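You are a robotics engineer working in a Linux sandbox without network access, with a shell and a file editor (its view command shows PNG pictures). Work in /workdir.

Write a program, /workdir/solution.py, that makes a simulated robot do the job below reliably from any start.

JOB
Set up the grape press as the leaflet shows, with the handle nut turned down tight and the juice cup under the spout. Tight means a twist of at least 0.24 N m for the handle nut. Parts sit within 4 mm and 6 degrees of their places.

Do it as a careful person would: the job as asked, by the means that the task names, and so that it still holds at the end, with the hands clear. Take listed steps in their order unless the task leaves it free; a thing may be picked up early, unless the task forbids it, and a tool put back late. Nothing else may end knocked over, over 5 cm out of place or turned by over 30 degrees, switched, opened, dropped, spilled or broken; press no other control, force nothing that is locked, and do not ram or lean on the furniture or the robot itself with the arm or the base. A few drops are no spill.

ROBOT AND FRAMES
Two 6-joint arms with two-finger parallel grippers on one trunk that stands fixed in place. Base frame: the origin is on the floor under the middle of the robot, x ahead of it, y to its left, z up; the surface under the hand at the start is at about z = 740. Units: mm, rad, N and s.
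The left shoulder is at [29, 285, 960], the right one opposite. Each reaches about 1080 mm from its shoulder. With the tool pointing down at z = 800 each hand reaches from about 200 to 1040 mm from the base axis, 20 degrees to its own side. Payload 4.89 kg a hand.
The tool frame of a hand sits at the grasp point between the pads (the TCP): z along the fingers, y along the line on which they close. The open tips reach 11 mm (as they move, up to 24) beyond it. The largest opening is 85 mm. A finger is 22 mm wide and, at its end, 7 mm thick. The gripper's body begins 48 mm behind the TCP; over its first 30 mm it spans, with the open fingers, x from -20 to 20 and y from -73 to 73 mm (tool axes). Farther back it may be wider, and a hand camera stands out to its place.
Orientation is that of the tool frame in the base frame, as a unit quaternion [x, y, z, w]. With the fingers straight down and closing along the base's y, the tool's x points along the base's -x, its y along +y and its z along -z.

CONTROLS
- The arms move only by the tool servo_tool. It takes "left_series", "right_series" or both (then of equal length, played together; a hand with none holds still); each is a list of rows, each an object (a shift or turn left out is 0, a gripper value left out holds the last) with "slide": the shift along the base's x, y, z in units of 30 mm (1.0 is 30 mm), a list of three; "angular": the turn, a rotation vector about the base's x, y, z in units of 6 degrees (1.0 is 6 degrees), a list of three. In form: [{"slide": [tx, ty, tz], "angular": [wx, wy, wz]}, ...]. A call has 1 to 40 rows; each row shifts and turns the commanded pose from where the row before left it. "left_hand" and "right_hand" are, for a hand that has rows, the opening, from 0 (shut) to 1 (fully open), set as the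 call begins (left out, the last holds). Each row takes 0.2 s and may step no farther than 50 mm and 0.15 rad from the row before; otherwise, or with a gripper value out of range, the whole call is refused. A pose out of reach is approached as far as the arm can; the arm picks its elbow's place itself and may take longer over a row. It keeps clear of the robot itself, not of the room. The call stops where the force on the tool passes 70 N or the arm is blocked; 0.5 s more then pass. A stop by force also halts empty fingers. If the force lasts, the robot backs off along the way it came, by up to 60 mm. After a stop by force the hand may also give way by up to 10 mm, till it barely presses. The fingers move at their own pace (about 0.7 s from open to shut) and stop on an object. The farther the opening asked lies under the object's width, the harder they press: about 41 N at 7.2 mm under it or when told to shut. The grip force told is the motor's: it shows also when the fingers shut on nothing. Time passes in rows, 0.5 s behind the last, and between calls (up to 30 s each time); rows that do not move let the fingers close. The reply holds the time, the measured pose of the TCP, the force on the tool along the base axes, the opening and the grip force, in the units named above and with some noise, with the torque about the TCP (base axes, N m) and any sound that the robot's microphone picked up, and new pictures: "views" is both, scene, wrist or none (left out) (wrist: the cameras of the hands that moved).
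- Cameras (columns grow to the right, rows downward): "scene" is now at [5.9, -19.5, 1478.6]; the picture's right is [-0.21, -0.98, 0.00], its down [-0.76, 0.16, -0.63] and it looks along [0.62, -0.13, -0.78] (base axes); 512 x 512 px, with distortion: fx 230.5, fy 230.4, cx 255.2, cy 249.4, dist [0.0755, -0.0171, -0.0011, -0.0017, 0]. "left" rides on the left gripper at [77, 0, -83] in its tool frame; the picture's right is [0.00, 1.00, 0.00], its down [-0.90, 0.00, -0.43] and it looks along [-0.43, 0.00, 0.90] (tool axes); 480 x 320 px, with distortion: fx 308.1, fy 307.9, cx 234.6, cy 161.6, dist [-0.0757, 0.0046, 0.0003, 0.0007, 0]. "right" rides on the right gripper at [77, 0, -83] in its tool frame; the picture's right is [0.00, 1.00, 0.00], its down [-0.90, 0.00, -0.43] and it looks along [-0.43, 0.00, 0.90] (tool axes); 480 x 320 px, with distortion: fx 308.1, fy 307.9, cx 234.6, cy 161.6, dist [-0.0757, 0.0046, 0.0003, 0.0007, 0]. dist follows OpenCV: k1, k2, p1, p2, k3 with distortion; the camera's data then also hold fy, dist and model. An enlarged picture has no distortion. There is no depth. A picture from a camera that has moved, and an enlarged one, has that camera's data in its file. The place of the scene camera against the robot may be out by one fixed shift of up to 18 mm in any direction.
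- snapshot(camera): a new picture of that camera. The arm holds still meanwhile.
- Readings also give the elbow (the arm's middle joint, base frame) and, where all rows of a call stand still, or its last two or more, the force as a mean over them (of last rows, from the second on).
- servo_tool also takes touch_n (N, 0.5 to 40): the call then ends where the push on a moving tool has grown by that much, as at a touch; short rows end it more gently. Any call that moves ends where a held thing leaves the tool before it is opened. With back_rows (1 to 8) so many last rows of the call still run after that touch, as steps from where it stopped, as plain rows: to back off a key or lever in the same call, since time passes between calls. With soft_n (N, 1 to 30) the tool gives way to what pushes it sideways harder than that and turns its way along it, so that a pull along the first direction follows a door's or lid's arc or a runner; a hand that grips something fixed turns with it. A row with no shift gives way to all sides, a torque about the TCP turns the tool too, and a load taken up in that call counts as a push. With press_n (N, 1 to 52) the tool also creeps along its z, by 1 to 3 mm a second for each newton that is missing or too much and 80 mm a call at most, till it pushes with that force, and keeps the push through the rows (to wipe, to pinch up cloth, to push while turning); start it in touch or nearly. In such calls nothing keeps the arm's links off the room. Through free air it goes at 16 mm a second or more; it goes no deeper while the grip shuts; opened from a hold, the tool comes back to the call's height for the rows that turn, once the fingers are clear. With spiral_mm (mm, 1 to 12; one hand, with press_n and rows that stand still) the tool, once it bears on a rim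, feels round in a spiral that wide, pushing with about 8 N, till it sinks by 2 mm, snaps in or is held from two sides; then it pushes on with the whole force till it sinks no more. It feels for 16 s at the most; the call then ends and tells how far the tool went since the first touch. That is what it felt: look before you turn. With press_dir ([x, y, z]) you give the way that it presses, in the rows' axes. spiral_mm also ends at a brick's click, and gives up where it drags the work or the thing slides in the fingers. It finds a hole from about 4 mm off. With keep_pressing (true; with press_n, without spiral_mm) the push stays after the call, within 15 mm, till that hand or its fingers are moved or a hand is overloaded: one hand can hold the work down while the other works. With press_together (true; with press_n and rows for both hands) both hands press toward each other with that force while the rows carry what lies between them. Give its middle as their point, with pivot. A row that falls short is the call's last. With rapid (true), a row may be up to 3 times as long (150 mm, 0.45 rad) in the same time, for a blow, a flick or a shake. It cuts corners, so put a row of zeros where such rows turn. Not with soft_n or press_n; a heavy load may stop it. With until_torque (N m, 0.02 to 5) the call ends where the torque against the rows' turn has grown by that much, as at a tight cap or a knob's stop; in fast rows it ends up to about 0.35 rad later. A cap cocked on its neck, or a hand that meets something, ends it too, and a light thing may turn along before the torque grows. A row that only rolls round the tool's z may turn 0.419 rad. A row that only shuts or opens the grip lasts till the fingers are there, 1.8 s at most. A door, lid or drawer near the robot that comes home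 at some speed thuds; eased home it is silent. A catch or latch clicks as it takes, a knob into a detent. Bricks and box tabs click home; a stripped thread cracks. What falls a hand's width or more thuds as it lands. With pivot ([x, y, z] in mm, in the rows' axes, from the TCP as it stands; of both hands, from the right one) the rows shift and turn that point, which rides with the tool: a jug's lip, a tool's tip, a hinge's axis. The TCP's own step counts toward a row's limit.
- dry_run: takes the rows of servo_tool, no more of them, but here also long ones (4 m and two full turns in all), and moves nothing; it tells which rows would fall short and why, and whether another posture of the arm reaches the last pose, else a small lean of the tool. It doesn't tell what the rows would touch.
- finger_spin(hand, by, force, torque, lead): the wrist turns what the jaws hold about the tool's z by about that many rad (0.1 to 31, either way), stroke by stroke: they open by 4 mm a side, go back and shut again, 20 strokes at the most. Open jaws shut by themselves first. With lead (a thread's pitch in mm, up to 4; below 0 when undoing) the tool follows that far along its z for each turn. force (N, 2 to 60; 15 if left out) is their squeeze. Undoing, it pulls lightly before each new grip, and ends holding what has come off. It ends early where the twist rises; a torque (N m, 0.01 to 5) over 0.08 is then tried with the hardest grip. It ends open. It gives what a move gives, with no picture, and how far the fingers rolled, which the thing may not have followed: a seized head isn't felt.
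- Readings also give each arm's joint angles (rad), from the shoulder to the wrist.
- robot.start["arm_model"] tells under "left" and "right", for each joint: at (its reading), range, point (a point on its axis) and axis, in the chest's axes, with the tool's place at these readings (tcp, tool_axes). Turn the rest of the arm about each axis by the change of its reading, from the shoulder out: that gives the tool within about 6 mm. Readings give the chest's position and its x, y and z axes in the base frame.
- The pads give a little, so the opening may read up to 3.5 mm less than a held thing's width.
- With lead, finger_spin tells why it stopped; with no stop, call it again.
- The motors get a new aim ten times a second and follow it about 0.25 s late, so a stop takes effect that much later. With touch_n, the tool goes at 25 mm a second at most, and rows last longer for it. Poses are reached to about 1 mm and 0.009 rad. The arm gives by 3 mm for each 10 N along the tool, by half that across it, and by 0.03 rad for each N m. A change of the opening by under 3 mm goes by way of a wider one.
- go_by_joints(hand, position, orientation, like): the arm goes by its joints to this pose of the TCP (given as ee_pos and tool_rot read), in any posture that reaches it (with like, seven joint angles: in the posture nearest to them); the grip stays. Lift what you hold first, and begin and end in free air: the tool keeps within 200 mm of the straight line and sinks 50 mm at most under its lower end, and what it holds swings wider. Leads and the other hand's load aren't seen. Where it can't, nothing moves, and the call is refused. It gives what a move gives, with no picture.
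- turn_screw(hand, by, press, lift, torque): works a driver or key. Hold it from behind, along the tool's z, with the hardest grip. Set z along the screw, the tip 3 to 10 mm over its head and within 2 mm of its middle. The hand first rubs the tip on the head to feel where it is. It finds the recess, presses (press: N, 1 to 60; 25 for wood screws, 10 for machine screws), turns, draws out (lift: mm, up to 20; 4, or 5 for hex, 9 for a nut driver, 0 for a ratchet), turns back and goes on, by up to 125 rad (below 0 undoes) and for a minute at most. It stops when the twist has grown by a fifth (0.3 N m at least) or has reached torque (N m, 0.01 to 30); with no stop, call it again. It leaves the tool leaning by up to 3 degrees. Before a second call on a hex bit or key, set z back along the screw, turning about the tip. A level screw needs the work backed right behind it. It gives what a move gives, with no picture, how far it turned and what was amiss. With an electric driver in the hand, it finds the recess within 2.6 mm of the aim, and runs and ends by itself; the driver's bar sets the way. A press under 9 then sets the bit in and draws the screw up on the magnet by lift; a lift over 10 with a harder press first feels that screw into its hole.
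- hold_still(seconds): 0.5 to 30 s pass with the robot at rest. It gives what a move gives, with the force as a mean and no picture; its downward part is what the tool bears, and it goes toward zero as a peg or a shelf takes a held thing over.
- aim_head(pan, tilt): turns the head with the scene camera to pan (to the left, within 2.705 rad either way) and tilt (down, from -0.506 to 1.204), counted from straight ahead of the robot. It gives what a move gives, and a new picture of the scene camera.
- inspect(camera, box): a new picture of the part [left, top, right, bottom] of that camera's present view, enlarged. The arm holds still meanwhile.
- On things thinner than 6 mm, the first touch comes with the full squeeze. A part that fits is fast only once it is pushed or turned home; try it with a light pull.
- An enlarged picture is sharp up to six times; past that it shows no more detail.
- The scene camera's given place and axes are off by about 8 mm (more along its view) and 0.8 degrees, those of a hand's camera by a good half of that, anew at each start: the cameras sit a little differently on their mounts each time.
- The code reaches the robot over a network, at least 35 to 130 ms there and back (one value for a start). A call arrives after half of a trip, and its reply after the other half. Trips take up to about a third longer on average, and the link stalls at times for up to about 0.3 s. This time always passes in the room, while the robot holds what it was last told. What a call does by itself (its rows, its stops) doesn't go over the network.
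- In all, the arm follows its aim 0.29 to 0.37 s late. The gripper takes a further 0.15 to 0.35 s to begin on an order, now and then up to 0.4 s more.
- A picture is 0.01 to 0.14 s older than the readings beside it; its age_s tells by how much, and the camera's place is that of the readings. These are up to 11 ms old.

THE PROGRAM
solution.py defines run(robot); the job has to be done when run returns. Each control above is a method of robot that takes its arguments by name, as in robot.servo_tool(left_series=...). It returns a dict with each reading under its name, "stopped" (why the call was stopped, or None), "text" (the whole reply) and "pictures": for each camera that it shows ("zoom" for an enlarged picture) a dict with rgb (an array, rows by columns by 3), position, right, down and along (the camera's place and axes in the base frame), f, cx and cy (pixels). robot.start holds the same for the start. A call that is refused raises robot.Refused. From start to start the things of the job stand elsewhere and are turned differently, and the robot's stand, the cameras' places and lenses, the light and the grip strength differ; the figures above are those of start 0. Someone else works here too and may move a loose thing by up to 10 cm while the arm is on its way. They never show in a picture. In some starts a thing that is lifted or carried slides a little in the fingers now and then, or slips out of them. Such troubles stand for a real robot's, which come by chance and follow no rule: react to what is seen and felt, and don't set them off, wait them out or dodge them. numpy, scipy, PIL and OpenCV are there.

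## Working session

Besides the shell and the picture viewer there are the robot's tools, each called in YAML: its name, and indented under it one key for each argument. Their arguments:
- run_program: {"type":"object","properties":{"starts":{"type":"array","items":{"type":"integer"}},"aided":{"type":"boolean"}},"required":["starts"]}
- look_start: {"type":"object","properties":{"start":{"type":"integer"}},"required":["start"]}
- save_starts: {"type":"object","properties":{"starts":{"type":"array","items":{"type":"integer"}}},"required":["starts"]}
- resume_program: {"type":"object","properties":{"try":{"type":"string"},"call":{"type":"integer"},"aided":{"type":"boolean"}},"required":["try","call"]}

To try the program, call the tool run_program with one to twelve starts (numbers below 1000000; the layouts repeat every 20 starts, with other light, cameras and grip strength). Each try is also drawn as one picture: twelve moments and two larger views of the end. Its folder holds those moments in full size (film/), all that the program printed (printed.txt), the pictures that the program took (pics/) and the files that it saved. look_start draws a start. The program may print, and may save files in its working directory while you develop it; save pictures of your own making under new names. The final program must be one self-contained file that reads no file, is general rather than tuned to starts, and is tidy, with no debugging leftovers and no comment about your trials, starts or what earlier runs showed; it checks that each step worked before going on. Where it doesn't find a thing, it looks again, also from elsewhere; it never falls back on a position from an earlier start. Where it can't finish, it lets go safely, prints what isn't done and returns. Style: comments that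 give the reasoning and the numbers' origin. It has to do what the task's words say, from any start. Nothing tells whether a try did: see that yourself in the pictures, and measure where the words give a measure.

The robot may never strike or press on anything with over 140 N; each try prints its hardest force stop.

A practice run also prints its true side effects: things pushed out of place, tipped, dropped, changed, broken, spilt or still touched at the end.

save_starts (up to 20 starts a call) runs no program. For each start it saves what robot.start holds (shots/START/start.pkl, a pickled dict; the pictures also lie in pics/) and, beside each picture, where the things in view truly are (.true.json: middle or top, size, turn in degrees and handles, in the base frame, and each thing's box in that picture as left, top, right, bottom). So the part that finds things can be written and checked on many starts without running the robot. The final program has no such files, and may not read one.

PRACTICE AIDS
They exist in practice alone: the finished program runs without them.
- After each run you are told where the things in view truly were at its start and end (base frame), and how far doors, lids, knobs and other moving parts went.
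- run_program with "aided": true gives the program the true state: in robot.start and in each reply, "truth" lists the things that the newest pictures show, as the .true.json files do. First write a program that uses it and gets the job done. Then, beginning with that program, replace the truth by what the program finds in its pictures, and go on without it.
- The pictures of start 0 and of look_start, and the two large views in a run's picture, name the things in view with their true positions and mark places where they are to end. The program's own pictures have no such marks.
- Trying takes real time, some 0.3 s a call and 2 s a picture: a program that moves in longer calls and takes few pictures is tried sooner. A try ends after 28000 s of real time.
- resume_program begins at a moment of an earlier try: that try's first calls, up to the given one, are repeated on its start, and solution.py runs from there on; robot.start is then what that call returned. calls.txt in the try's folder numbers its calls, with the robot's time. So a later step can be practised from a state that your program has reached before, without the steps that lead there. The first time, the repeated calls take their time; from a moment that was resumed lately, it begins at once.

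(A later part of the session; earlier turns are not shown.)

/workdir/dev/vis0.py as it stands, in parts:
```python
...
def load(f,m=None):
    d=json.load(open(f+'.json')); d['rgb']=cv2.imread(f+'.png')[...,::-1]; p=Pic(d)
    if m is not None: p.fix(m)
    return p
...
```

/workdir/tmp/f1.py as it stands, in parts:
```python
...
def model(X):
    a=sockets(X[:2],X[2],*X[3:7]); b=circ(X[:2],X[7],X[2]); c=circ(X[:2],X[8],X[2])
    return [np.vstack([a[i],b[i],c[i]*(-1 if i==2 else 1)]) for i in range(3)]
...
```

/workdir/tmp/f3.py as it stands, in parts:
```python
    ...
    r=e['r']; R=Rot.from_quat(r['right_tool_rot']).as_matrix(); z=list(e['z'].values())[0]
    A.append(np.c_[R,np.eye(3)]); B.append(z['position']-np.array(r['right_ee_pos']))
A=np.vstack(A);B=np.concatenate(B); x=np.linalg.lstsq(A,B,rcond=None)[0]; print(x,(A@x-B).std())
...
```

```bash
cd /workdir; mkdir -p src; cat > src/10_geom.py <<'E'
"""Sets up the grape press in the leaflet's order.

Order: strainer, pressing plate, ten staves, hoop, two spacers, washer, handle nut, cup.
Lengths are mm and angles degrees. A tool pose is (x, y, z, heading, lean, roll): with all
angles 0 the fingers point down and close along y, and a lean swings them toward the heading.
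The sizes of the parts and of the gripper were triangulated from hand camera pictures.
"""
import cv2
import numpy as np
from scipy.optimize import least_squares
from scipy.spatial.transform import Rotation

TABLE = 740.0                           # the task's figure; the press's fit refines it
FLOOR, RING, TIP = 60.0, 80.0, 240.0    # pan floor, socket ring and spindle tip over the table
SOCKET_R, RING_IN, RING_OUT, PAN_R = 59.0, 49.8, 71.0, 94.0
SPOUT_R = 123.0                         # the spout's mouth from the spindle
STAVE_W, STAVE_T, STAVE_L = 26.0, 10.0, 110.0
RACK_FLOOR, RACK_TOP = 6.0, 22.0
RACK_SLOTS = [(x, y) for x in (-80, -40, 0, 40, 80) for y in (-26, 26)]

CAMERA = np.array([77.0, 0.0, -83.0])   # nominal place of a hand camera in the tool frame
CAMERA_TILT = 25.5                      # it looks this much toward the fingers
DOWN = np.diag([-1.0, 1.0, -1.0])
UP = np.array([0.0, 0.0, 1.0])


class Trouble(Exception):
    """A step did not work; the text says what was seen or felt."""


def rot(yaw=0.0, lean=0.0, roll=0.0):
    return Rotation.from_euler("ZYX", [yaw, -lean, roll], degrees=True).as_matrix()


def axes(pose):
    return rot(*pose[3:]) @ DOWN


def angles(R):
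    yaw, pitch, roll = Rotation.from_matrix(R @ DOWN).as_euler("ZYX", degrees=True)
    return np.array([yaw, -pitch, roll])


def way(yaw):
    """The level unit vector with this heading."""
    return np.array([np.cos(np.radians(yaw)), np.sin(np.radians(yaw)), 0.0])


def bearing(v):
    return float(np.degrees(np.arctan2(v[1], v[0])))


def wrap(angle, period=360.0):
    return (angle + period / 2) % period - period / 2


def unit(v):
    return v / np.linalg.norm(v, axis=-1, keepdims=True)


def apart(a, b):
    """Level distance."""
    return float(np.hypot(a[0] - b[0], a[1] - b[1]))


def raised(pose, dz):
    return np.r_[pose[:2], pose[2] + dz, pose[3:]]


E
cat > src/20_pic.py <<'E'
# ---------------------------------------------------------------- pictures and outlines

def sample(image, uv):
    uv = np.clip(np.nan_to_num(uv), -1e4, 1e4).astype(np.float32)
    return cv2.remap(image, uv[..., 0], uv[..., 1], cv2.INTER_LINEAR,
                     borderMode=cv2.BORDER_REPLICATE)


class Picture:
    """A picture with its camera model. mount is the camera's error: a shift and a turn."""

    def __init__(self, data, mount=np.zeros(6)):
        self.rgb = np.asarray(data["rgb"]).astype(np.float32)
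        self.f = np.array([data["f"], data.get("fy", data["f"])], float)
        self.c = np.array([data["cx"], data["cy"]], float)
        self.dist = np.array(data.get("dist", np.zeros(5)), float)
        self.given_p = np.array(data["position"], float)
        self.given_R = Rotation.from_matrix(
            np.array([data["right"], data["down"], data["along"]], float).T).as_matrix()
        self.set_mount(mount)
        # The square root evens out the grain between dark and bright faces.
        self.tone = cv2.GaussianBlur(np.sqrt(self.rgb + 4) * 16, (0, 0), 0.8)

    def set_mount(self, mount):
        self.p = self.given_p + self.given_R @ mount[:3]
        self.R = self.given_R @ Rotation.from_rotvec(np.radians(mount[3:])).as_matrix()

    def project(self, points):
        d = (np.asarray(points, float) - self.p) @ self.R
        # Points behind or far beside the camera are sent well outside the picture.
        x = np.clip(d[..., :2] / np.maximum(d[..., 2:], 1e-3), -1.6, 1.6)
        if self.dist.any():
            k1, k2, p1, p2, k3 = self.dist
            a, b = x[..., 0], x[..., 1]
            r2 = a * a + b * b
            g = 1 + r2 * (k1 + r2 * (k2 + r2 * k3))
            x = np.stack([a * g + 2 * p1 * a * b + p2 * (r2 + 2 * a * a),
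                          b * g + p1 * (r2 + 2 * b * b) + 2 * p2 * a * b], -1)
        return x * self.f + self.c

    def shows(self, uv, border=3):
        size = np.array(self.rgb.shape[1::-1])
        return np.all((uv >= border) & (uv < size - 1 - border), axis=-1)

    def pixel(self, point):
        """The size of a pixel at that point, in mm."""
        return float((point - self.p) @ self.R[:, 2] / self.f[0])


class Outline:
    """Points on edges, each with the edge's direction."""

    def __init__(self, points, tangents):
        self.points, self.tangents = np.asarray(points, float), np.asarray(tangents, float)

    def __add__(self, other):
        return Outline(np.vstack([self.points, other.points]),
                       np.vstack([self.tangents, other.tangents]))

    def __getitem__(self, keep):
        return Outline(self.points[keep], self.tangents[keep])

    def placed(self, p, R=np.eye(3)):
        return Outline(self.points @ R.T + p, self.tangents @ R.T)


def joined(outlines):
    return sum(outlines[1:], outlines[0])


def circle(radius, z, count=48):
    a = (np.arange(count) + 0.5) * 2 * np.pi / count
    return Outline(np.c_[radius * np.cos(a), radius * np.sin(a), np.full(count, z)],
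                   np.c_[-np.sin(a), np.cos(a), np.zeros(count)])


def line(a, b, count):
    """Points on the middle part of a straight edge, away from its corners."""
    a, b = np.array(a, float), np.array(b, float)
    share = (np.arange(count)[:, None] + 1.0) / (count + 1)
    return Outline(a + share * (b - a), np.tile(unit(b - a), (count, 1)))


def rectangle(long, short, z):
    x, y = long / 2, short / 2
    return joined([line((-x, s * y, z), (x, s * y, z), 6) + line((s * x, -y, z), (s * x, y, z), 3)
                   for s in (1, -1)])


def find_edges(pic, outline, reach):
    """Looks across each outline point, reach pixels either way, for the nearest strong edge.

    Gives the edges' pixels, their normals, and where there was one."""
    uv = pic.project(outline.points)
    t = pic.project(outline.points + 0.5 * outline.tangents) - uv + 1e-9
    normal = unit(np.c_[-t[:, 1], t[:, 0]])
    steps = np.arange(-reach - 1.0, reach + 1.01, 0.5)
    profile = sample(pic.tone, uv[:, None] + steps[None, :, None] * normal[:, None])
    slope = np.linalg.norm(profile[:, 2:] - profile[:, :-2], axis=-1)
    steps, middle = steps[2:-2], slope[:, 1:-1]
    peaks = (middle >= slope[:, :-2]) & (middle >= slope[:, 2:])
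    k = (peaks * np.sqrt(middle) * np.exp(-0.5 * (steps / reach) ** 2)).argmax(1)
    i = np.arange(len(k))
    a, b, c = slope[i, k], slope[i, k + 1], slope[i, k + 2]
    fine = np.clip(0.5 * (a - c) / np.minimum(a - 2 * b + c, -1e-6), -1, 1)
    found = peaks[i, k] & (b > 3.0) & pic.shows(uv)     # 3 lies just over the grain's slope
    return uv + (steps[k] + 0.5 * fine)[:, None] * normal, normal, found


def fit(pics, model, guess, leeway, reaches):
    """Moves the numbers in guess till the outline model(numbers, pic) lies on the edges.

    leeway is how far each number is expected to be off, and reaches are the search widths in
    pixels, pass by pass. Gives the numbers and the share of points that lie on an edge."""
    x = guess = np.array(guess, float)
    for reach in reaches:
        edges = [find_edges(pic, model(x, pic), reach) for pic in pics]

        def misses(y):
            off = [((pic.project(model(y, pic).points) - uv) * normal).sum(1)[found]
                   for pic, (uv, normal, found) in zip(pics, edges)]
            return np.concatenate(off + [0.3 * (y - guess) / leeway])

        result = least_squares(misses, x, loss="cauchy", f_scale=max(0.4, reach / 4),
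                               x_scale=leeway, max_nfev=25)
        x = result.x
    shown = sum(pic.shows(pic.project(model(x, pic).points)).sum() for pic in pics)
    return x, float((np.abs(result.fun[:-len(x)]) < 0.9).sum() / max(shown, 20))


class Map:
    """A square of the table, redrawn from one picture as if seen from straight above."""

    def __init__(self, pic, centre, half, cell):
        self.pic, self.cell, self.fields = pic, cell, {}
        side = np.arange(-half, half + cell / 2, cell)
        self.xy = np.stack(np.meshgrid(centre[0] + side, centre[1] + side, indexing="ij"), -1)

    def level(self, image, z):
        """The image laid on the plane at height z; 0 where the picture does not reach."""
        uv = self.pic.project(np.dstack([self.xy, np.full(self.xy.shape[:2], z)]))
        shown = self.pic.shows(uv, 1)
        values = sample(image, uv)
        return values * (shown[..., None] if values.ndim == 3 else shown), shown

    def edge_field(self, z):
        """Edge directions as doubled angles, so that dark-light and light-dark count alike."""
        if z not in self.fields:
            tone, shown = self.level(self.pic.tone, z)
            gx, gy = np.gradient(cv2.GaussianBlur(tone, (0, 0), 0.6), axis=(0, 1))
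            inside = cv2.erode(shown.astype(np.uint8), np.ones((7, 7), np.uint8))
            weight = inside / ((gx * gx + gy * gy).sum(-1) + 12.0)
            self.fields[z] = [(part.sum(-1) * weight).astype(np.float32)
                              for part in (gx * gx - gy * gy, 2 * gx * gy)]
        return self.fields[z]

    def gather(self, field, points, weights):
        """For each cell, the weighted sum of the field at these offsets from it."""
        cells = np.round(points[:, :2] / self.cell).astype(int)
        half = np.abs(cells).max()
        kernel = np.zeros((2 * half + 1,) * 2, np.float32)
        np.add.at(kernel, tuple((cells + half).T), weights)
        return cv2.filter2D(field, -1, kernel, borderType=cv2.BORDER_CONSTANT)

    def match(self, outline):
        """How well the outline, shifted to each cell, lies on edges: 1 at best."""
        score = 0.0
        heights = np.round(outline.points[:, 2], 1)
        for z in np.unique(heights):
            part = outline[heights == z]
            tx, ty = part.tangents[:, 0], part.tangents[:, 1]
            for field, weights in zip(self.edge_field(z), (ty * ty - tx * tx, -2 * tx * ty)):
                score = score + self.gather(field, part.points, weights)
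        return score / len(heights)

    def peaks(self, score, count, spacing):
        """The best cells, at least spacing apart, as (score, xy)."""
        score, found = score.copy(), []
        for _ in range(count):
            i = np.unravel_index(score.argmax(), score.shape)
            found.append((float(score[i]), self.xy[i]))
            score[np.linalg.norm(self.xy - self.xy[i], axis=-1) < spacing] = -1
        return found


# The ring's top: its two rims and the ten sockets, which lie 18 degrees off the spout.
SOCKET_RING = joined(
    [circle(RING_IN, 0), circle(RING_OUT, 0)]
    + [rectangle(STAVE_W + 0.2, STAVE_T + 0.2, 0).placed(SOCKET_R * way(a), rot(a + 90))
       for a in range(18, 360, 36)])


def redness(pic):
    """0 to 1; the enamel's red is over twice its green, oak's only 1.4 times."""
    r, g = pic.rgb[..., 0], pic.rgb[..., 1]
    return np.clip(((r - g) / (r + g + 20) - 0.2) * 6, 0, 1)


def pan_candidates(pic):
    """The places ahead of the robot that look most like a red dish of the pan's size."""
    top = Map(pic, (700, 0), 700, 5.0)
    dish = np.vstack([circle(r, 0, 2 * r).points for r in range(5, int(PAN_R), 5)])
    score = top.gather(top.level(redness(pic), TABLE + RING)[0], dish, 1 / len(dish))
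    return [np.r_[xy, TABLE + RING] for value, xy in top.peaks(score, 3, 150) if value > 0.4]


def find_ring(pic, near, half):
    """The socket ring's middle and yaw (up to a multiple of 36) in one picture, or None."""
    top = Map(pic, near, half + 80, 1.25)
    best = max((top.peaks(top.match(SOCKET_RING.placed(near[2] * UP, rot(yaw))), 1, 0)[0] + (yaw,)
                for yaw in range(-18, 18, 3)), key=lambda found: found[0])
    ring, share = fit([pic], lambda x, _: SOCKET_RING.placed(x[:3], rot(x[3])),
                      [*best[1], near[2], best[2]], np.array([3, 3, 8, 3.0]), (4, 3, 2))
    return ring if best[0] > 0.25 and share > 0.5 else None


def calibrate(pics, rings):
    """Fits the camera's mount and the ring's place together to views from several sides.

    Gives the mount, the ring (x, y, z, yaw) and the median miss in pixels."""
    edges = [find_edges(pic, SOCKET_RING.placed(ring[:3], rot(ring[3])), 2)
             for pic, ring in zip(pics, rings)]
    # Each view numbered the sockets by its own yaw.
    turns = [36 * round((ring[3] - rings[0][3]) / 36) for ring in rings]
    leeway = np.array([5, 5, 5, 0.5, 0.5, 0.5])     # the task's figures for a hand camera

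    def misses(x):
        off = []
        for pic, (uv, normal, found), turn in zip(pics, edges, turns):
            pic.set_mount(x[:6])
            points = SOCKET_RING.placed(x[6:9], rot(x[9] + turn)).points
            off.append(((pic.project(points) - uv) * normal).sum(1)[found])
        return np.concatenate(off + [x[:6] / leeway])

    x = least_squares(misses, np.r_[np.zeros(6), rings[0]], loss="soft_l1").x
    result = least_squares(misses, x, loss="cauchy", f_scale=0.4)
    return result.x[:6], result.x[6:], float(np.median(np.abs(misses(result.x))))


E
cat > src/40_arm.py <<'E'
# ---------------------------------------------------------------- the arms

class Hand:
    """One arm: its pose, its reach, its moves and its camera."""

    def __init__(self, link, name):
        self.link, self.name = link, name
        self.side = 1 if name == "left" else -1
        self.mount = np.zeros(6)
        start = link.reply
        # The pose reading lies a constant millimetre or so off the frame of the camera's places.
        self.bias = np.zeros(3)
        now = self.pose()
        self.bias = start["pictures"][name]["position"] - now[:3] - axes(now) @ CAMERA

    # Link lengths from robot.start["arm_model"].
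    SHOULDER, UPPER, FORE, OFFSET, WRIST, TOOL = (60.0, 420.0, 960.0), 425.0, 392.0, 127.0, 100.0, 242.0

    def read(self, what):
        return self.link.reply[f"{self.name}_{what}"]

    def pose(self):
        R = Rotation.from_quat(self.read("tool_rot")).as_matrix()
        pose = np.r_[self.read("ee_pos") + self.bias, angles(R)]
        middle = self.azimuth(pose)
        pose[3] = middle + wrap(pose[3] - middle)       # the wrist cannot pass the far side
        return pose

    def shoulder(self):
        return np.array(self.SHOULDER) * (1, self.side, 1)

    def azimuth(self, point):
        """The heading of the arm's plane when the wrist is over that point."""
        out = point[:3] - self.shoulder()
        return bearing(out) + self.side * np.degrees(
            np.arcsin(min(1.0, self.OFFSET / np.hypot(*out[:2]))))

    def links(self, pose):
        """The reach to spare at this pose, and points along the wrist and the forearm."""
        z = axes(pose)[:, 2]
        wrist = pose[:3] - self.TOOL * z
        ahead = way(self.azimuth(wrist))
        across = np.cross(UP, ahead)
        knuckle = wrist - self.WRIST * unit(np.cross(z, across))
        end = knuckle + self.side * self.OFFSET * across
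        span = np.linalg.norm(end - self.shoulder())
        bend = np.arccos(np.clip((self.FORE ** 2 + span ** 2 - self.UPPER ** 2)
                                 / (2 * self.FORE * span), -1, 1))
        back = unit(self.shoulder() - end)
        forearm = np.cos(bend) * back + np.sin(bend) * np.cross(across, back)
        points = [wrist, knuckle, (knuckle + end) / 2, end, end + 90 * forearm, end + 180 * forearm]
        return self.UPPER + self.FORE - span, np.array(points)

    def spare(self, pose):
        return self.links(pose)[0]

    def servo(self, rows, opening=None, **options):
        """Plays rows of (shift in mm, turn in degrees); gives why it stopped, or None."""
        series = [{"slide": [float(v) / 30 for v in shift], "angular": [float(v) / 6 for v in turn]}
                  for shift, turn in rows]
        if opening is not None:
            options[f"{self.name}_hand"] = float(np.clip(opening / 85, 0, 1))
        for i in range(0, len(series), 40):
            reply = self.link.call("servo_tool", **{f"{self.name}_series": series[i:i + 40]},
                                   **options)
            if reply["stopped"]:
                return reply["stopped"]
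        return None

    def move(self, *poses, step=40.0, **options):
        """Goes through the poses on straight lines, and lets the arm come to rest."""
        path = steps([self.pose(), *poses], step, 7.0)
        rows = [(b[:3] - a[:3], Rotation.from_matrix(axes(b) @ axes(a).T).as_rotvec(degrees=True))
                for a, b in zip(path, path[1:])]
        return self.servo(rows + [STILL], **options)

    def shift(self, by, step=20.0, **options):
        count = max(1, int(np.ceil(np.linalg.norm(by) / step)))
        return self.servo([(np.asarray(by) / count, np.zeros(3))] * count + [STILL], **options)

    def look(self, points=None):
        """A picture; with points, enlarged on the part of the view that holds them."""
        box = None
        if points is not None:
            pose = self.pose()
            view = dict(self.link.start["pictures"][self.name],
                        position=pose[:3] + axes(pose) @ CAMERA)
            view["right"], view["down"], view["along"] = (axes(pose) @ CAMERA_AXES).T
            box = zoom_box(Picture(view, self.mount), points)
        return Picture(self.link.picture(self.name, box), self.mount)


STILL = (np.zeros(3), np.zeros(3))
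CAMERA_AXES = rot(0, CAMERA_TILT) @ rot(90)


def steps(poses, length, angle):
    """The poses with more put between them, at most that length and angle apart."""
    path = [poses[0]]
    for a, b in zip(poses, poses[1:]):
        count = int(np.ceil(max(np.linalg.norm(b[:3] - a[:3]) / length,
                                np.linalg.norm(b[3:] - a[3:]) / angle, 1)))
        path += [a + (b - a) * (i + 1) / count for i in range(count)]
    return path


def zoom_box(pic, points):
    """The box with the picture's shape round these points; None if it would hardly enlarge."""
    size = np.array(pic.rgb.shape[1::-1], float)
    uv = np.clip(pic.project(points), 0, size)
    share = max(((uv.max(0) - uv.min(0) + 8) / size).max(), 1 / 5)
    if share > 0.85:
        return None
    corner = np.clip((uv.max(0) + uv.min(0) - share * size) / 2, 0, size * (1 - share))
    return [int(v) for v in (*corner, *(corner + share * size))]


def view_pose(target, distance, heading, slant):
    """The tool pose whose camera looks at the target, slant degrees off the vertical."""
    pose = np.array([0, 0, 0, heading, slant - CAMERA_TILT, 0.0])
    R = axes(pose)
    pose[:3] = target - distance * (R @ CAMERA_AXES)[:, 2] - R @ CAMERA
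    return pose


class Link:
    """The robot, with its newest readings."""

    def __init__(self, robot):
        self.robot, self.start, self.reply = robot, robot.start, robot.start

    def call(self, control, **arguments):
        try:
            reply = getattr(self.robot, control)(**arguments)
        except self.robot.Refused as refusal:
            raise Trouble(f"{control} was refused: {refusal}") from refusal
        if "left_ee_pos" in reply:
            self.reply = reply
        return reply

    def picture(self, camera, box=None):
        if box is None:
            return self.call("snapshot", camera=camera)["pictures"][camera]
        return self.call("inspect", camera=camera, box=box)["pictures"]["zoom"]


E
cat > dev/collect.py <<'E'
import pickle
def run(robot):
    np.set_printoptions(precision=2,suppress=True,linewidth=200)
    link=Link(robot); L,R=Hand(link,'left'),Hand(link,'right'); log={}
    C=pan_candidates(Picture(robot.start['pictures']['scene'])); print('pan',C); C=C[0]
    def park(h): 
        p=h.pose(); h.move(raised(p,max(0,1080-p[2])),np.array([420,h.side*520,1100,0,0,0.]))
    def view(h,P,d,az,el):
        while h.spare(view_pose(P,d,az,el))<25 and el<70: el+=3
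        s=h.move(view_pose(P,d,az,el))
        if s: print(s)
        return el
    raw=[]
    op=link.picture
    def pic(c,box=None):
        d=op(c,box); raw.append(d); return d
    link.picture=pic
    park(L); park(R)
    for h in (R,L):
        pics=[];rings=[]; az0=h.azimuth(C); near=C; half=60
        for daz,el,d in ((0,25,370),(65,45,330),(0,58,330),(-65,45,330),(-20,25,370)):
            el=view(h,near,d,az0+daz,el)
            p=h.look(circle(RING_OUT+(30 if half>30 else 12),0).points+near)
            r=find_ring(p,near,half); print(h.name,daz,el,r)
            if r is not None: pics.append(p); rings.append(r); near=np.r_[r[:2],TABLE+RING]; half=15
        m,ring,miss=calibrate(pics,rings); h.mount=m; print(h.name,'mount',m,'ring',ring,miss,'bias',h.bias); C=ring[:3].copy()
        log[h.name]=dict(mount=m,ring=ring,cal=raw[:]); raw.clear()
        for dx,dy in (((-170,-20),(-120,-230),(30,-180)) if h is R else ((-150,200),(10,270))):
            view(h,np.array([C[0]+dx,C[1]+dy,TABLE]),450,0,20); h.look()
        log[h.name]['survey']=raw[:]; raw.clear()
        if h is R:
            p=h.pose(); 
            for z in (1006,):
                r=robot.dry_run(right_series=[{'slide':list((np.r_[C[:2],z]-p[:3])/30),'angular':list(Rotation.from_matrix(DOWN@axes(p).T).as_rotvec(degrees=True)/6)}]); print('spare',h.spare(np.r_[C[:2],z,0,0,0]),L.spare(np.r_[C[:2],z,0,0,0]),r['text'][:200])
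        park(h)
    sp=Picture(robot.start['pictures']['scene'])
    for dy in (-180,200):
        link.picture('scene',zoom_box(sp,np.array([[C[0]+a,C[1]+dy+b,TABLE] for a in (-300,150) for b in (-180,180)])))
    log['scene']=raw[:]
    pickle.dump(log,open('log.pkl','wb'))
E
cat src/*.py dev/collect.py > solution.py; python3 -c "
import solution as s, numpy as np; print(s.CAMERA_AXES.T.round(2))"
```

```text
[[ 0.    1.    0.  ]
 [-0.9   0.   -0.43]
 [-0.43  0.    0.9 ]]
```

run_program:
  starts: [5,8]

```text
start 5: the program ran to its end; ended at 57 s after 37 calls; force stops 0; side effects: none; picture: runs/008_start5/film.png
truly, at the start (base frame, mm): strainer disc middle [634.0, 219.0, 752.0], turned 103.0 degrees; pressing plate middle [705.0, -265.0, 771.0], turned 90.0 degrees; oak spacer middle [629.0, 115.0, 755.0], turned 72.0 degrees; oak spacer middle [608.0, -10.0, 755.0], turned 155.0 degrees; thrust washer middle [626.0, -82.0, 744.0], turned 147.0 degrees; oak stave middle [750.0, 213.0, 801.0], turned 168.0 degrees; oak stave middle [789.0, 205.0, 801.0], turned 168.0 degrees; oak stave middle [828.0, 196.0, 801.0], turned 168.0 degrees; oak stave middle [867.0, 188.0, 801.0], turned 168.0 degrees; oak stave middle [906.0, 180.0, 801.0], turned 168.0 degrees; oak stave middle [739.0, 162.0, 801.0], turned 168.0 degrees; oak stave middle [778.0, 154.0, 801.0], turned 168.0 degrees; oak stave middle [817.0, 145.0, 801.0], turned 168.0 degrees; oak stave middle [856.0, 137.0, 801.0], turned 168.0 degrees; oak stave middle [895.0, 129.0, 801.0], turned 168.0 degrees; basket hoop middle [863.0, -245.0, 751.0], turned 108.0 degrees
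truly, at the end (base frame, mm): strainer disc middle [634.0, 219.0, 752.0], turned 103.0 degrees; pressing plate middle [705.0, -265.0, 771.0], turned 90.0 degrees; oak spacer middle [629.0, 115.0, 755.0], turned 72.0 degrees; oak spacer middle [608.0, -10.0, 755.0], turned 155.0 degrees; thrust washer middle [626.0, -82.0, 744.0], turned 147.0 degrees; oak stave middle [750.0, 213.0, 801.0], turned 168.0 degrees; oak stave middle [789.0, 205.0, 801.0], turned 168.0 degrees; oak stave middle [828.0, 196.0, 801.0], turned 168.0 degrees; oak stave middle [867.0, 188.0, 801.0], turned 168.0 degrees; oak stave middle [906.0, 180.0, 801.0], turned 168.0 degrees; oak stave middle [739.0, 162.0, 801.0], turned 168.0 degrees; oak stave middle [778.0, 154.0, 801.0], turned 168.0 degrees; oak stave middle [817.0, 145.0, 801.0], turned 168.0 degrees; oak stave middle [856.0, 137.0, 801.0], turned 168.0 degrees; oak stave middle [895.0, 129.0, 801.0], turned 168.0 degrees; basket hoop middle [863.0, -245.0, 751.0], turned 108.0 degrees
pan [array([855., -30., 820.])]
right 0 25 [825.91 -36.65 831.29  -0.06]
right 65 45 None
right 0 58 [821.59 -38.21 827.42  -0.07]
right -65 45 [829.43 -32.76 829.27  -0.05]
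right -20 25 [827.46 -35.46 831.16  -0.15]
right mount [-4.43 -2.29 10.89 -0.06 -0.02 -0.43] ring [830.08 -40.16 820.55   0.36] 0.23238563614747162 bias [-0.3 -0.5  0.6]
spare 14.330400852247294 -22.031635423784792 every row is in reach
left 0 28 [828.04 -42.59 816.03   0.07]
left 65 48 [832.51 -41.19 816.42   0.09]
left 0 58 [830.24 -43.44 816.4    0.21]
left -65 45 [826.32 -41.5  816.52   0.15]
left -20 28 [827.19 -41.89 816.28   0.09]
left mount [ 4.56 -0.77 -2.62 -0.4  -0.27 -0.15] ring [829.23 -40.01 819.87   0.18] 0.2281999514937348 bias [-0.3 -0.   0.2]

start 8: the program ran to its end; ended at 57 s after 37 calls; force stops 0; side effects: none; picture: runs/008_start8/film.png
truly, at the start (base frame, mm): strainer disc middle [653.0, 214.0, 752.0], turned 174.0 degrees; pressing plate middle [708.0, -287.0, 771.0], turned 78.0 degrees; oak spacer middle [656.0, 108.0, 755.0], turned -178.0 degrees; oak spacer middle [611.0, 36.0, 755.0], turned -69.0 degrees; thrust washer middle [668.0, -84.0, 744.0], turned 111.0 degrees; oak stave middle [762.0, 167.0, 801.0], turned -168.0 degrees; oak stave middle [802.0, 176.0, 801.0], turned -168.0 degrees; oak stave middle [841.0, 184.0, 801.0], turned -168.0 degrees; oak stave middle [880.0, 192.0, 801.0], turned -168.0 degrees; oak stave middle [919.0, 200.0, 801.0], turned -168.0 degrees; oak stave middle [773.0, 116.0, 801.0], turned -168.0 degrees; oak stave middle [812.0, 125.0, 801.0], turned -168.0 degrees; oak stave middle [851.0, 133.0, 801.0], turned -168.0 degrees; oak stave middle [891.0, 141.0, 801.0], turned -168.0 degrees; oak stave middle [930.0, 149.0, 801.0], turned -168.0 degrees; basket hoop middle [879.0, -256.0, 751.0], turned 99.0 degrees
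truly, at the end (base frame, mm): strainer disc middle [653.0, 214.0, 752.0], turned 174.0 degrees; pressing plate middle [708.0, -287.0, 771.0], turned 78.0 degrees; oak spacer middle [656.0, 108.0, 755.0], turned -178.0 degrees; oak spacer middle [611.0, 36.0, 755.0], turned -69.0 degrees; thrust washer middle [668.0, -84.0, 744.0], turned 111.0 degrees; oak stave middle [762.0, 167.0, 801.0], turned -168.0 degrees; oak stave middle [802.0, 176.0, 801.0], turned -168.0 degrees; oak stave middle [841.0, 184.0, 801.0], turned -168.0 degrees; oak stave middle [880.0, 192.0, 801.0], turned -168.0 degrees; oak stave middle [919.0, 200.0, 801.0], turned -168.0 degrees; oak stave middle [773.0, 116.0, 801.0], turned -168.0 degrees; oak stave middle [812.0, 125.0, 801.0], turned -168.0 degrees; oak stave middle [851.0, 133.0, 801.0], turned -168.0 degrees; oak stave middle [891.0, 141.0, 801.0], turned -168.0 degrees; oak stave middle [930.0, 149.0, 801.0], turned -168.0 degrees; basket hoop middle [879.0, -256.0, 751.0], turned 99.0 degrees
pan [array([835., -40., 820.])]
right 0 25 [831.16 -35.71 826.84  -0.14]
right 65 45 [826.5  -38.16 827.05  -0.15]
right 0 58 [827.98 -36.26 826.59   0.  ]
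right -65 45 [832.68 -38.01 827.73  -0.05]
right -20 25 [832.15 -36.63 826.38  -0.15]
right mount [-4.24 -8.54  4.97 -0.6   0.15 -0.74] ring [829.69 -39.71 820.63   0.69] 0.3876992202603224 bias [-0.2  0.9  0.7]
spare 14.473677263059926 -21.495827721274395 every row is in reach
left 0 28 [833.1  -36.96 822.34   0.34]
left 65 48 [827.97 -36.88 822.84   0.4 ]
left 0 58 [831.74 -36.12 822.94   0.46]
left -65 45 [834.56 -40.62 823.83   0.4 ]
left -20 28 [834.19 -38.1  822.47   0.38]
left mount [-3.03 -2.53  0.97 -0.1  -0.22  0.2 ] ring [830.21 -40.55 820.9    0.15] 0.3719944610729668 bias [0.5 0.2 0.1]
```

```bash
cd /workdir; ls runs; cat runs/00[89]*/printed.txt | cut -c1-250
```

```text
002_start0
003_start0
004_start0
005_start0
006_start0
007_start0
008_start5
008_start8
pan [array([855., -30., 820.])]
right 0 25 [825.91 -36.65 831.29  -0.06]
right 65 45 None
right 0 58 [821.59 -38.21 827.42  -0.07]
right -65 45 [829.43 -32.76 829.27  -0.05]
right -20 25 [827.46 -35.46 831.16  -0.15]
right mount [-4.43 -2.29 10.89 -0.06 -0.02 -0.43] ring [830.08 -40.16 820.55   0.36] 0.23238563614747162 bias [-0.3 -0.5  0.6]
spare 14.330400852247294 -22.031635423784792 every row is in reach
left 0 28 [828.04 -42.59 816.03   0.07]
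left 65 48 [832.51 -41.19 816.42   0.09]
left 0 58 [830.24 -43.44 816.4    0.21]
left -65 45 [826.32 -41.5  816.52   0.15]
left -20 28 [827.19 -41.89 816.28   0.09]
left mount [ 4.56 -0.77 -2.62 -0.4  -0.27 -0.15] ring [829.23 -40.01 819.87   0.18] 0.2281999514937348 bias [-0.3 -0.   0.2]
pan [array([835., -40., 820.])]
right 0 25 [831.16 -35.71 826.84  -0.14]
right 65 45 [826.5  -38.16 827.05  -0.15]
right 0 58 [827.98 -36.26 826.59   0.  ]
right -65 45 [832.68 -38.01 827.73  -0.05]
right -20 25 [832.15 -36.63 826.38  -0.15]
right mount [-4.24 -8.54  4.97 -0.6   0.15 -0.74] ring [829.69 -39.71 820.63   0.69] 0.3876992202603224 bias [-0.2  0.9  0.7]
spare 14.473677263059926 -21.495827721274395 every row is in reach
left 0 28 [833.1  -36.96 822.34   0.34]
left 65 48 [827.97 -36.88 822.84   0.4 ]
left 0 58 [831.74 -36.12 822.94   0.46]
left -65 45 [834.56 -40.62 823.83   0.4 ]
left -20 28 [834.19 -38.1  822.47   0.38]
left mount [-3.03 -2.53  0.97 -0.1  -0.22  0.2 ] ring [830.21 -40.55 820.9    0.15] 0.3719944610729668 bias [0.5 0.2 0.1]
```

```bash
cd /workdir; cat > dev/lib.py <<'E'
import glob,sys,pickle,json,os
sys.path.insert(0,'/workdir/dev')
for _f in sorted(glob.glob('/workdir/src/*.py')): exec(compile(open(_f).read(),_f,'exec'),globals())
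np.set_printoptions(precision=2,suppress=True,linewidth=220)
def draw(pic,Ps,s=1.5,cols=((0,255,0),(255,0,255),(0,255,255),(255,255,0))):
    im=cv2.resize(np.ascontiguousarray(pic.rgb[...,::-1]).astype(np.uint8),None,fx=s,fy=s,interpolation=cv2.INTER_CUBIC)
    for k,P in enumerate(Ps):
        if isinstance(P,Outline): P=P.points
        for u,v in (pic.project(P)+0.5)*s-0.5:
            if 0<=u<im.shape[1]-1 and 0<=v<im.shape[0]-1: im[int(round(v)),int(round(u))]=cols[k%len(cols)]
    return im[::-1,::-1].copy() if im.shape[0]!=im.shape[1] else im
def grid(ims,cols,out='/workdir/tmp/a.png'):
    h=max(i.shape[0] for i in ims); w=max(i.shape[1] for i in ims); o=[]
    for i in ims:
        c=np.zeros((h,w,3),np.uint8); c[:i.shape[0],:i.shape[1]]=i; o.append(c)
    while len(o)%cols: o.append(np.zeros_like(o[0]))
    cv2.imwrite(out,np.vstack([np.hstack(o[i:i+cols]) for i in range(0,len(o),cols)]))
def loadpic(f,m=np.zeros(6)):
    f=f[:-4] if f.endswith('.png') else f
    d=json.load(open(f+'.json')); d['rgb']=cv2.imread(f+'.png')[...,::-1]; return Picture(d,m)
def truth(s):
    T={}
    for c in ['scene','left','right']:
        for t in json.load(open(f'/workdir/shots/{s%20}/pics/000_{c}.true.json'))['things']: T[(t['name'],tuple(t['centre']))]=t
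    return list(T.values())
E
cat > tmp/f4.py <<'E'
exec(open('/workdir/dev/lib.py').read())
ims=[]
for s in (5,8):
  log=pickle.load(open(f'runs/008_start{s}/log.pkl','rb'))
  for h in ('right','left'):
    g=log[h]; pics=[Picture(d,g['mount']) for d in g['cal']]; ring=g['ring']
    if h=='right': ims+=[draw(p,[SOCKET_RING.placed(ring[:3],rot(ring[3]))],1) for p in pics[:3]]
    for lin in (0,1):
      if lin:
        for p in pics: p.tone=cv2.GaussianBlur(p.rgb,(0,0),0.8)*1.5
      def M(x): return joined([circle(RING_IN-x[0],0),circle(RING_OUT+x[0],0)]+[rectangle(26.2-2*x[0],10.2-2*x[0],0).placed(SOCKET_R*way(a),rot(a+90)) for a in range(18,360,36)])
      F=[p.f.copy() for p in pics]
      for free in (0,1,2):
        x=np.r_[g['mount'],ring,0,0]
        for it in range(2):
          for p in pics: p.set_mount(x[:6])
          E=[find_edges(p,M(x[10:]).placed(x[6:9],rot(x[9])),2) for p in pics]
          def res(x):
            o=[];m=M(x[10:]).placed(x[6:9],rot(x[9])).points
            for p,(uv,n,ok),f in zip(pics,E,F):
                p.set_mount(x[:6]); p.f=f*(1+x[11]/100); o.append(((p.project(m)-uv)*n).sum(1)[ok])
            return np.concatenate(o+[x[10:]*[0.1 if free else 1e3,0.1 if free>1 else 1e3]])
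          r=least_squares(res,x,loss='cauchy',f_scale=0.4); x=r.x
        for p,f in zip(pics,F): p.f=f
        print(s,h,lin,free,x,np.median(abs(r.fun)).round(2))
grid(ims,3)
E
python3 tmp/f4.py
```

```text
5 right 0 0 [ -4.7   -2.58  10.95  -0.05  -0.01  -0.39 829.81 -40.29 820.33   0.31  -0.12  -0.  ] 0.2
5 right 0 1 [ -4.7   -2.57  10.95  -0.05  -0.01  -0.39 829.81 -40.29 820.33   0.31  -0.12  -0.  ] 0.2
5 right 0 2 [ -4.73  -2.61  11.96  -0.05  -0.    -0.39 829.8  -40.29 820.33   0.32  -0.12  -0.31] 0.19
5 right 1 0 [ -4.66  -2.59  10.96  -0.05  -0.01  -0.38 829.8  -40.29 820.33   0.3   -0.12  -0.  ] 0.2
5 right 1 1 [ -4.67  -2.59  10.96  -0.05  -0.01  -0.38 829.8  -40.29 820.33   0.3   -0.12  -0.  ] 0.2
5 right 1 2 [ -4.72  -2.64  12.12  -0.06  -0.    -0.39 829.79 -40.29 820.33   0.32  -0.12  -0.35] 0.19
5 left 0 0 [  4.54  -0.83  -2.59  -0.4   -0.27  -0.17 829.23 -40.   819.85   0.2    0.     0.  ] 0.24
5 left 0 1 [  4.53  -0.84  -2.59  -0.4   -0.26  -0.17 829.23 -40.01 819.83   0.2    0.     0.  ] 0.24
5 left 0 2 [  4.51  -0.85  -3.9   -0.4   -0.26  -0.18 829.23 -40.   819.79   0.21   0.01   0.4 ] 0.24
5 left 1 0 [  4.47  -0.88  -2.48  -0.4   -0.26  -0.15 829.21 -40.01 819.78   0.18  -0.     0.  ] 0.24
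5 left 1 1 [  4.54  -0.84  -2.57  -0.41  -0.27  -0.16 829.23 -40.02 819.87   0.19  -0.04   0.  ] 0.22
5 left 1 2 [  4.5   -0.9   -3.78  -0.41  -0.26  -0.17 829.23 -40.01 819.8    0.21  -0.04   0.37] 0.23
8 right 0 0 [ -4.37  -8.42   4.8   -0.6    0.17  -0.82 829.71 -39.7  820.8    0.76  -0.     0.  ] 0.38
8 right 0 1 [ -4.44  -7.89   4.34  -0.56   0.18  -0.91 829.77 -39.72 821.24   0.86  -0.11   0.  ] 0.3
8 right 0 2 [ -4.36  -7.94   4.15  -0.56   0.17  -0.88 829.77 -39.72 821.2    0.82  -0.11   0.07] 0.31
8 right 1 0 [ -4.31  -8.51   4.86  -0.61   0.16  -0.8  829.71 -39.71 820.78   0.74  -0.     0.  ] 0.39
8 right 1 1 [ -4.31  -7.93   4.37  -0.56   0.16  -0.87 829.76 -39.73 821.23   0.81  -0.12   0.  ] 0.3
8 right 1 2 [ -4.33  -7.91   4.04  -0.56   0.16  -0.89 829.77 -39.73 821.24   0.82  -0.12   0.1 ] 0.31
8 left 0 0 [ -2.99  -2.62   0.97  -0.11  -0.23   0.19 830.22 -40.55 820.9    0.14   0.     0.  ] 0.35
8 left 0 1 [ -3.16  -2.79   1.17  -0.12  -0.2    0.22 830.23 -40.54 820.75   0.12   0.12   0.  ] 0.31
8 left 0 2 [ -3.19  -2.74  -0.3   -0.11  -0.19   0.21 830.23 -40.52 820.67   0.13   0.12   0.45] 0.32
8 left 1 0 [ -3.22  -2.88   1.25  -0.13  -0.19   0.2  830.21 -40.54 820.7    0.14   0.     0.  ] 0.26
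8 left 1 1 [ -3.18  -2.92   1.31  -0.14  -0.19   0.22 830.21 -40.54 820.67   0.12   0.03   0.  ] 0.26
8 left 1 2 [ -3.31  -2.92  -0.06  -0.13  -0.17   0.18 830.22 -40.52 820.57   0.17   0.03   0.42] 0.27
```

View /workdir/tmp/a.png

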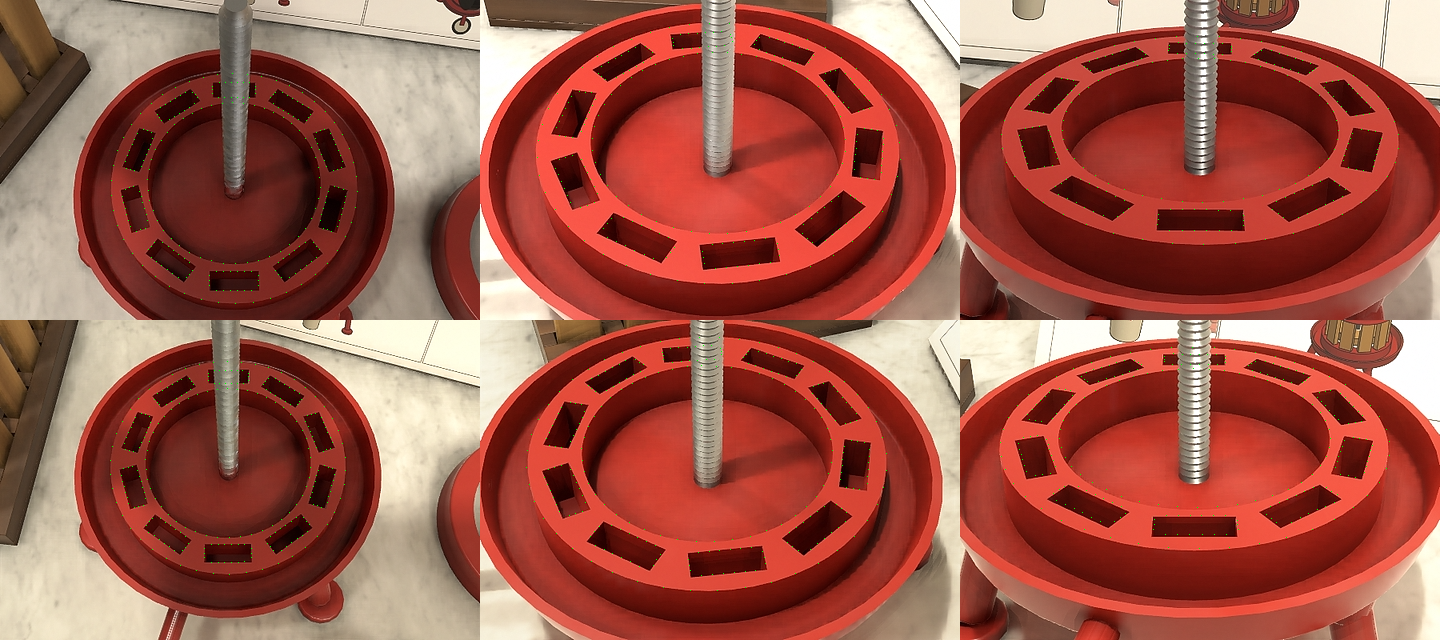

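```bash
cd /workdir; python3 - <<'E'
import re
f='src/20_pic.py'; s=open(f).read()
a=s.index("    def misses(x):\n        off = []"); b=s.index("return result.x[:6]")
s=s[:a]+'''    # A view's given place is unsteady by 0.1 mm, so each may also slide by half a pixel.
    leeway = np.r_[leeway, np.full(4, np.inf), np.full(2 * len(pics), 0.5)]

    def misses(x):
        off = []
        for pic, (uv, normal, found), turn, slide in zip(pics, edges, turns, x[10:].reshape(-1, 2)):
            pic.set_mount(x[:6])
            points = SOCKET_RING.placed(x[6:9], rot(x[9] + turn)).points
            off.append(((pic.project(points) + slide - uv) * normal).sum(1)[found])
        return np.concatenate(off + [0.4 * x / leeway])

    x = least_squares(misses, np.r_[np.zeros(6), rings[0], np.zeros(2 * len(pics))]).x
    x = least_squares(misses, x, loss="soft_l1", f_scale=0.5).x
    return x[:6], x[6:10], float(max(np.median(np.abs(misses(x))), np.abs(x[10:]).max() / 4))


'''
open(f,'w').write(s)
f='src/40_arm.py'; s=open(f).read()
s=s.replace("rows + [STILL], **options","rows + [STILL] * 2, **options")
open(f,'w').write(s)
f='dev/collect.py'; s=open(f).read()
s=s.replace("; print('pan',C)","").replace("; print(h.name,daz,el,r)","").replace("        if h is R:\n","        if 0:\n").replace("print(h.name,'mount',m,'ring',ring,miss,'bias',h.bias)","print(len(pics),ring,round(miss,2))")
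open(f,'w').write(s)
E
cat src/*.py dev/collect.py > solution.py
```

```text
(no output)
```

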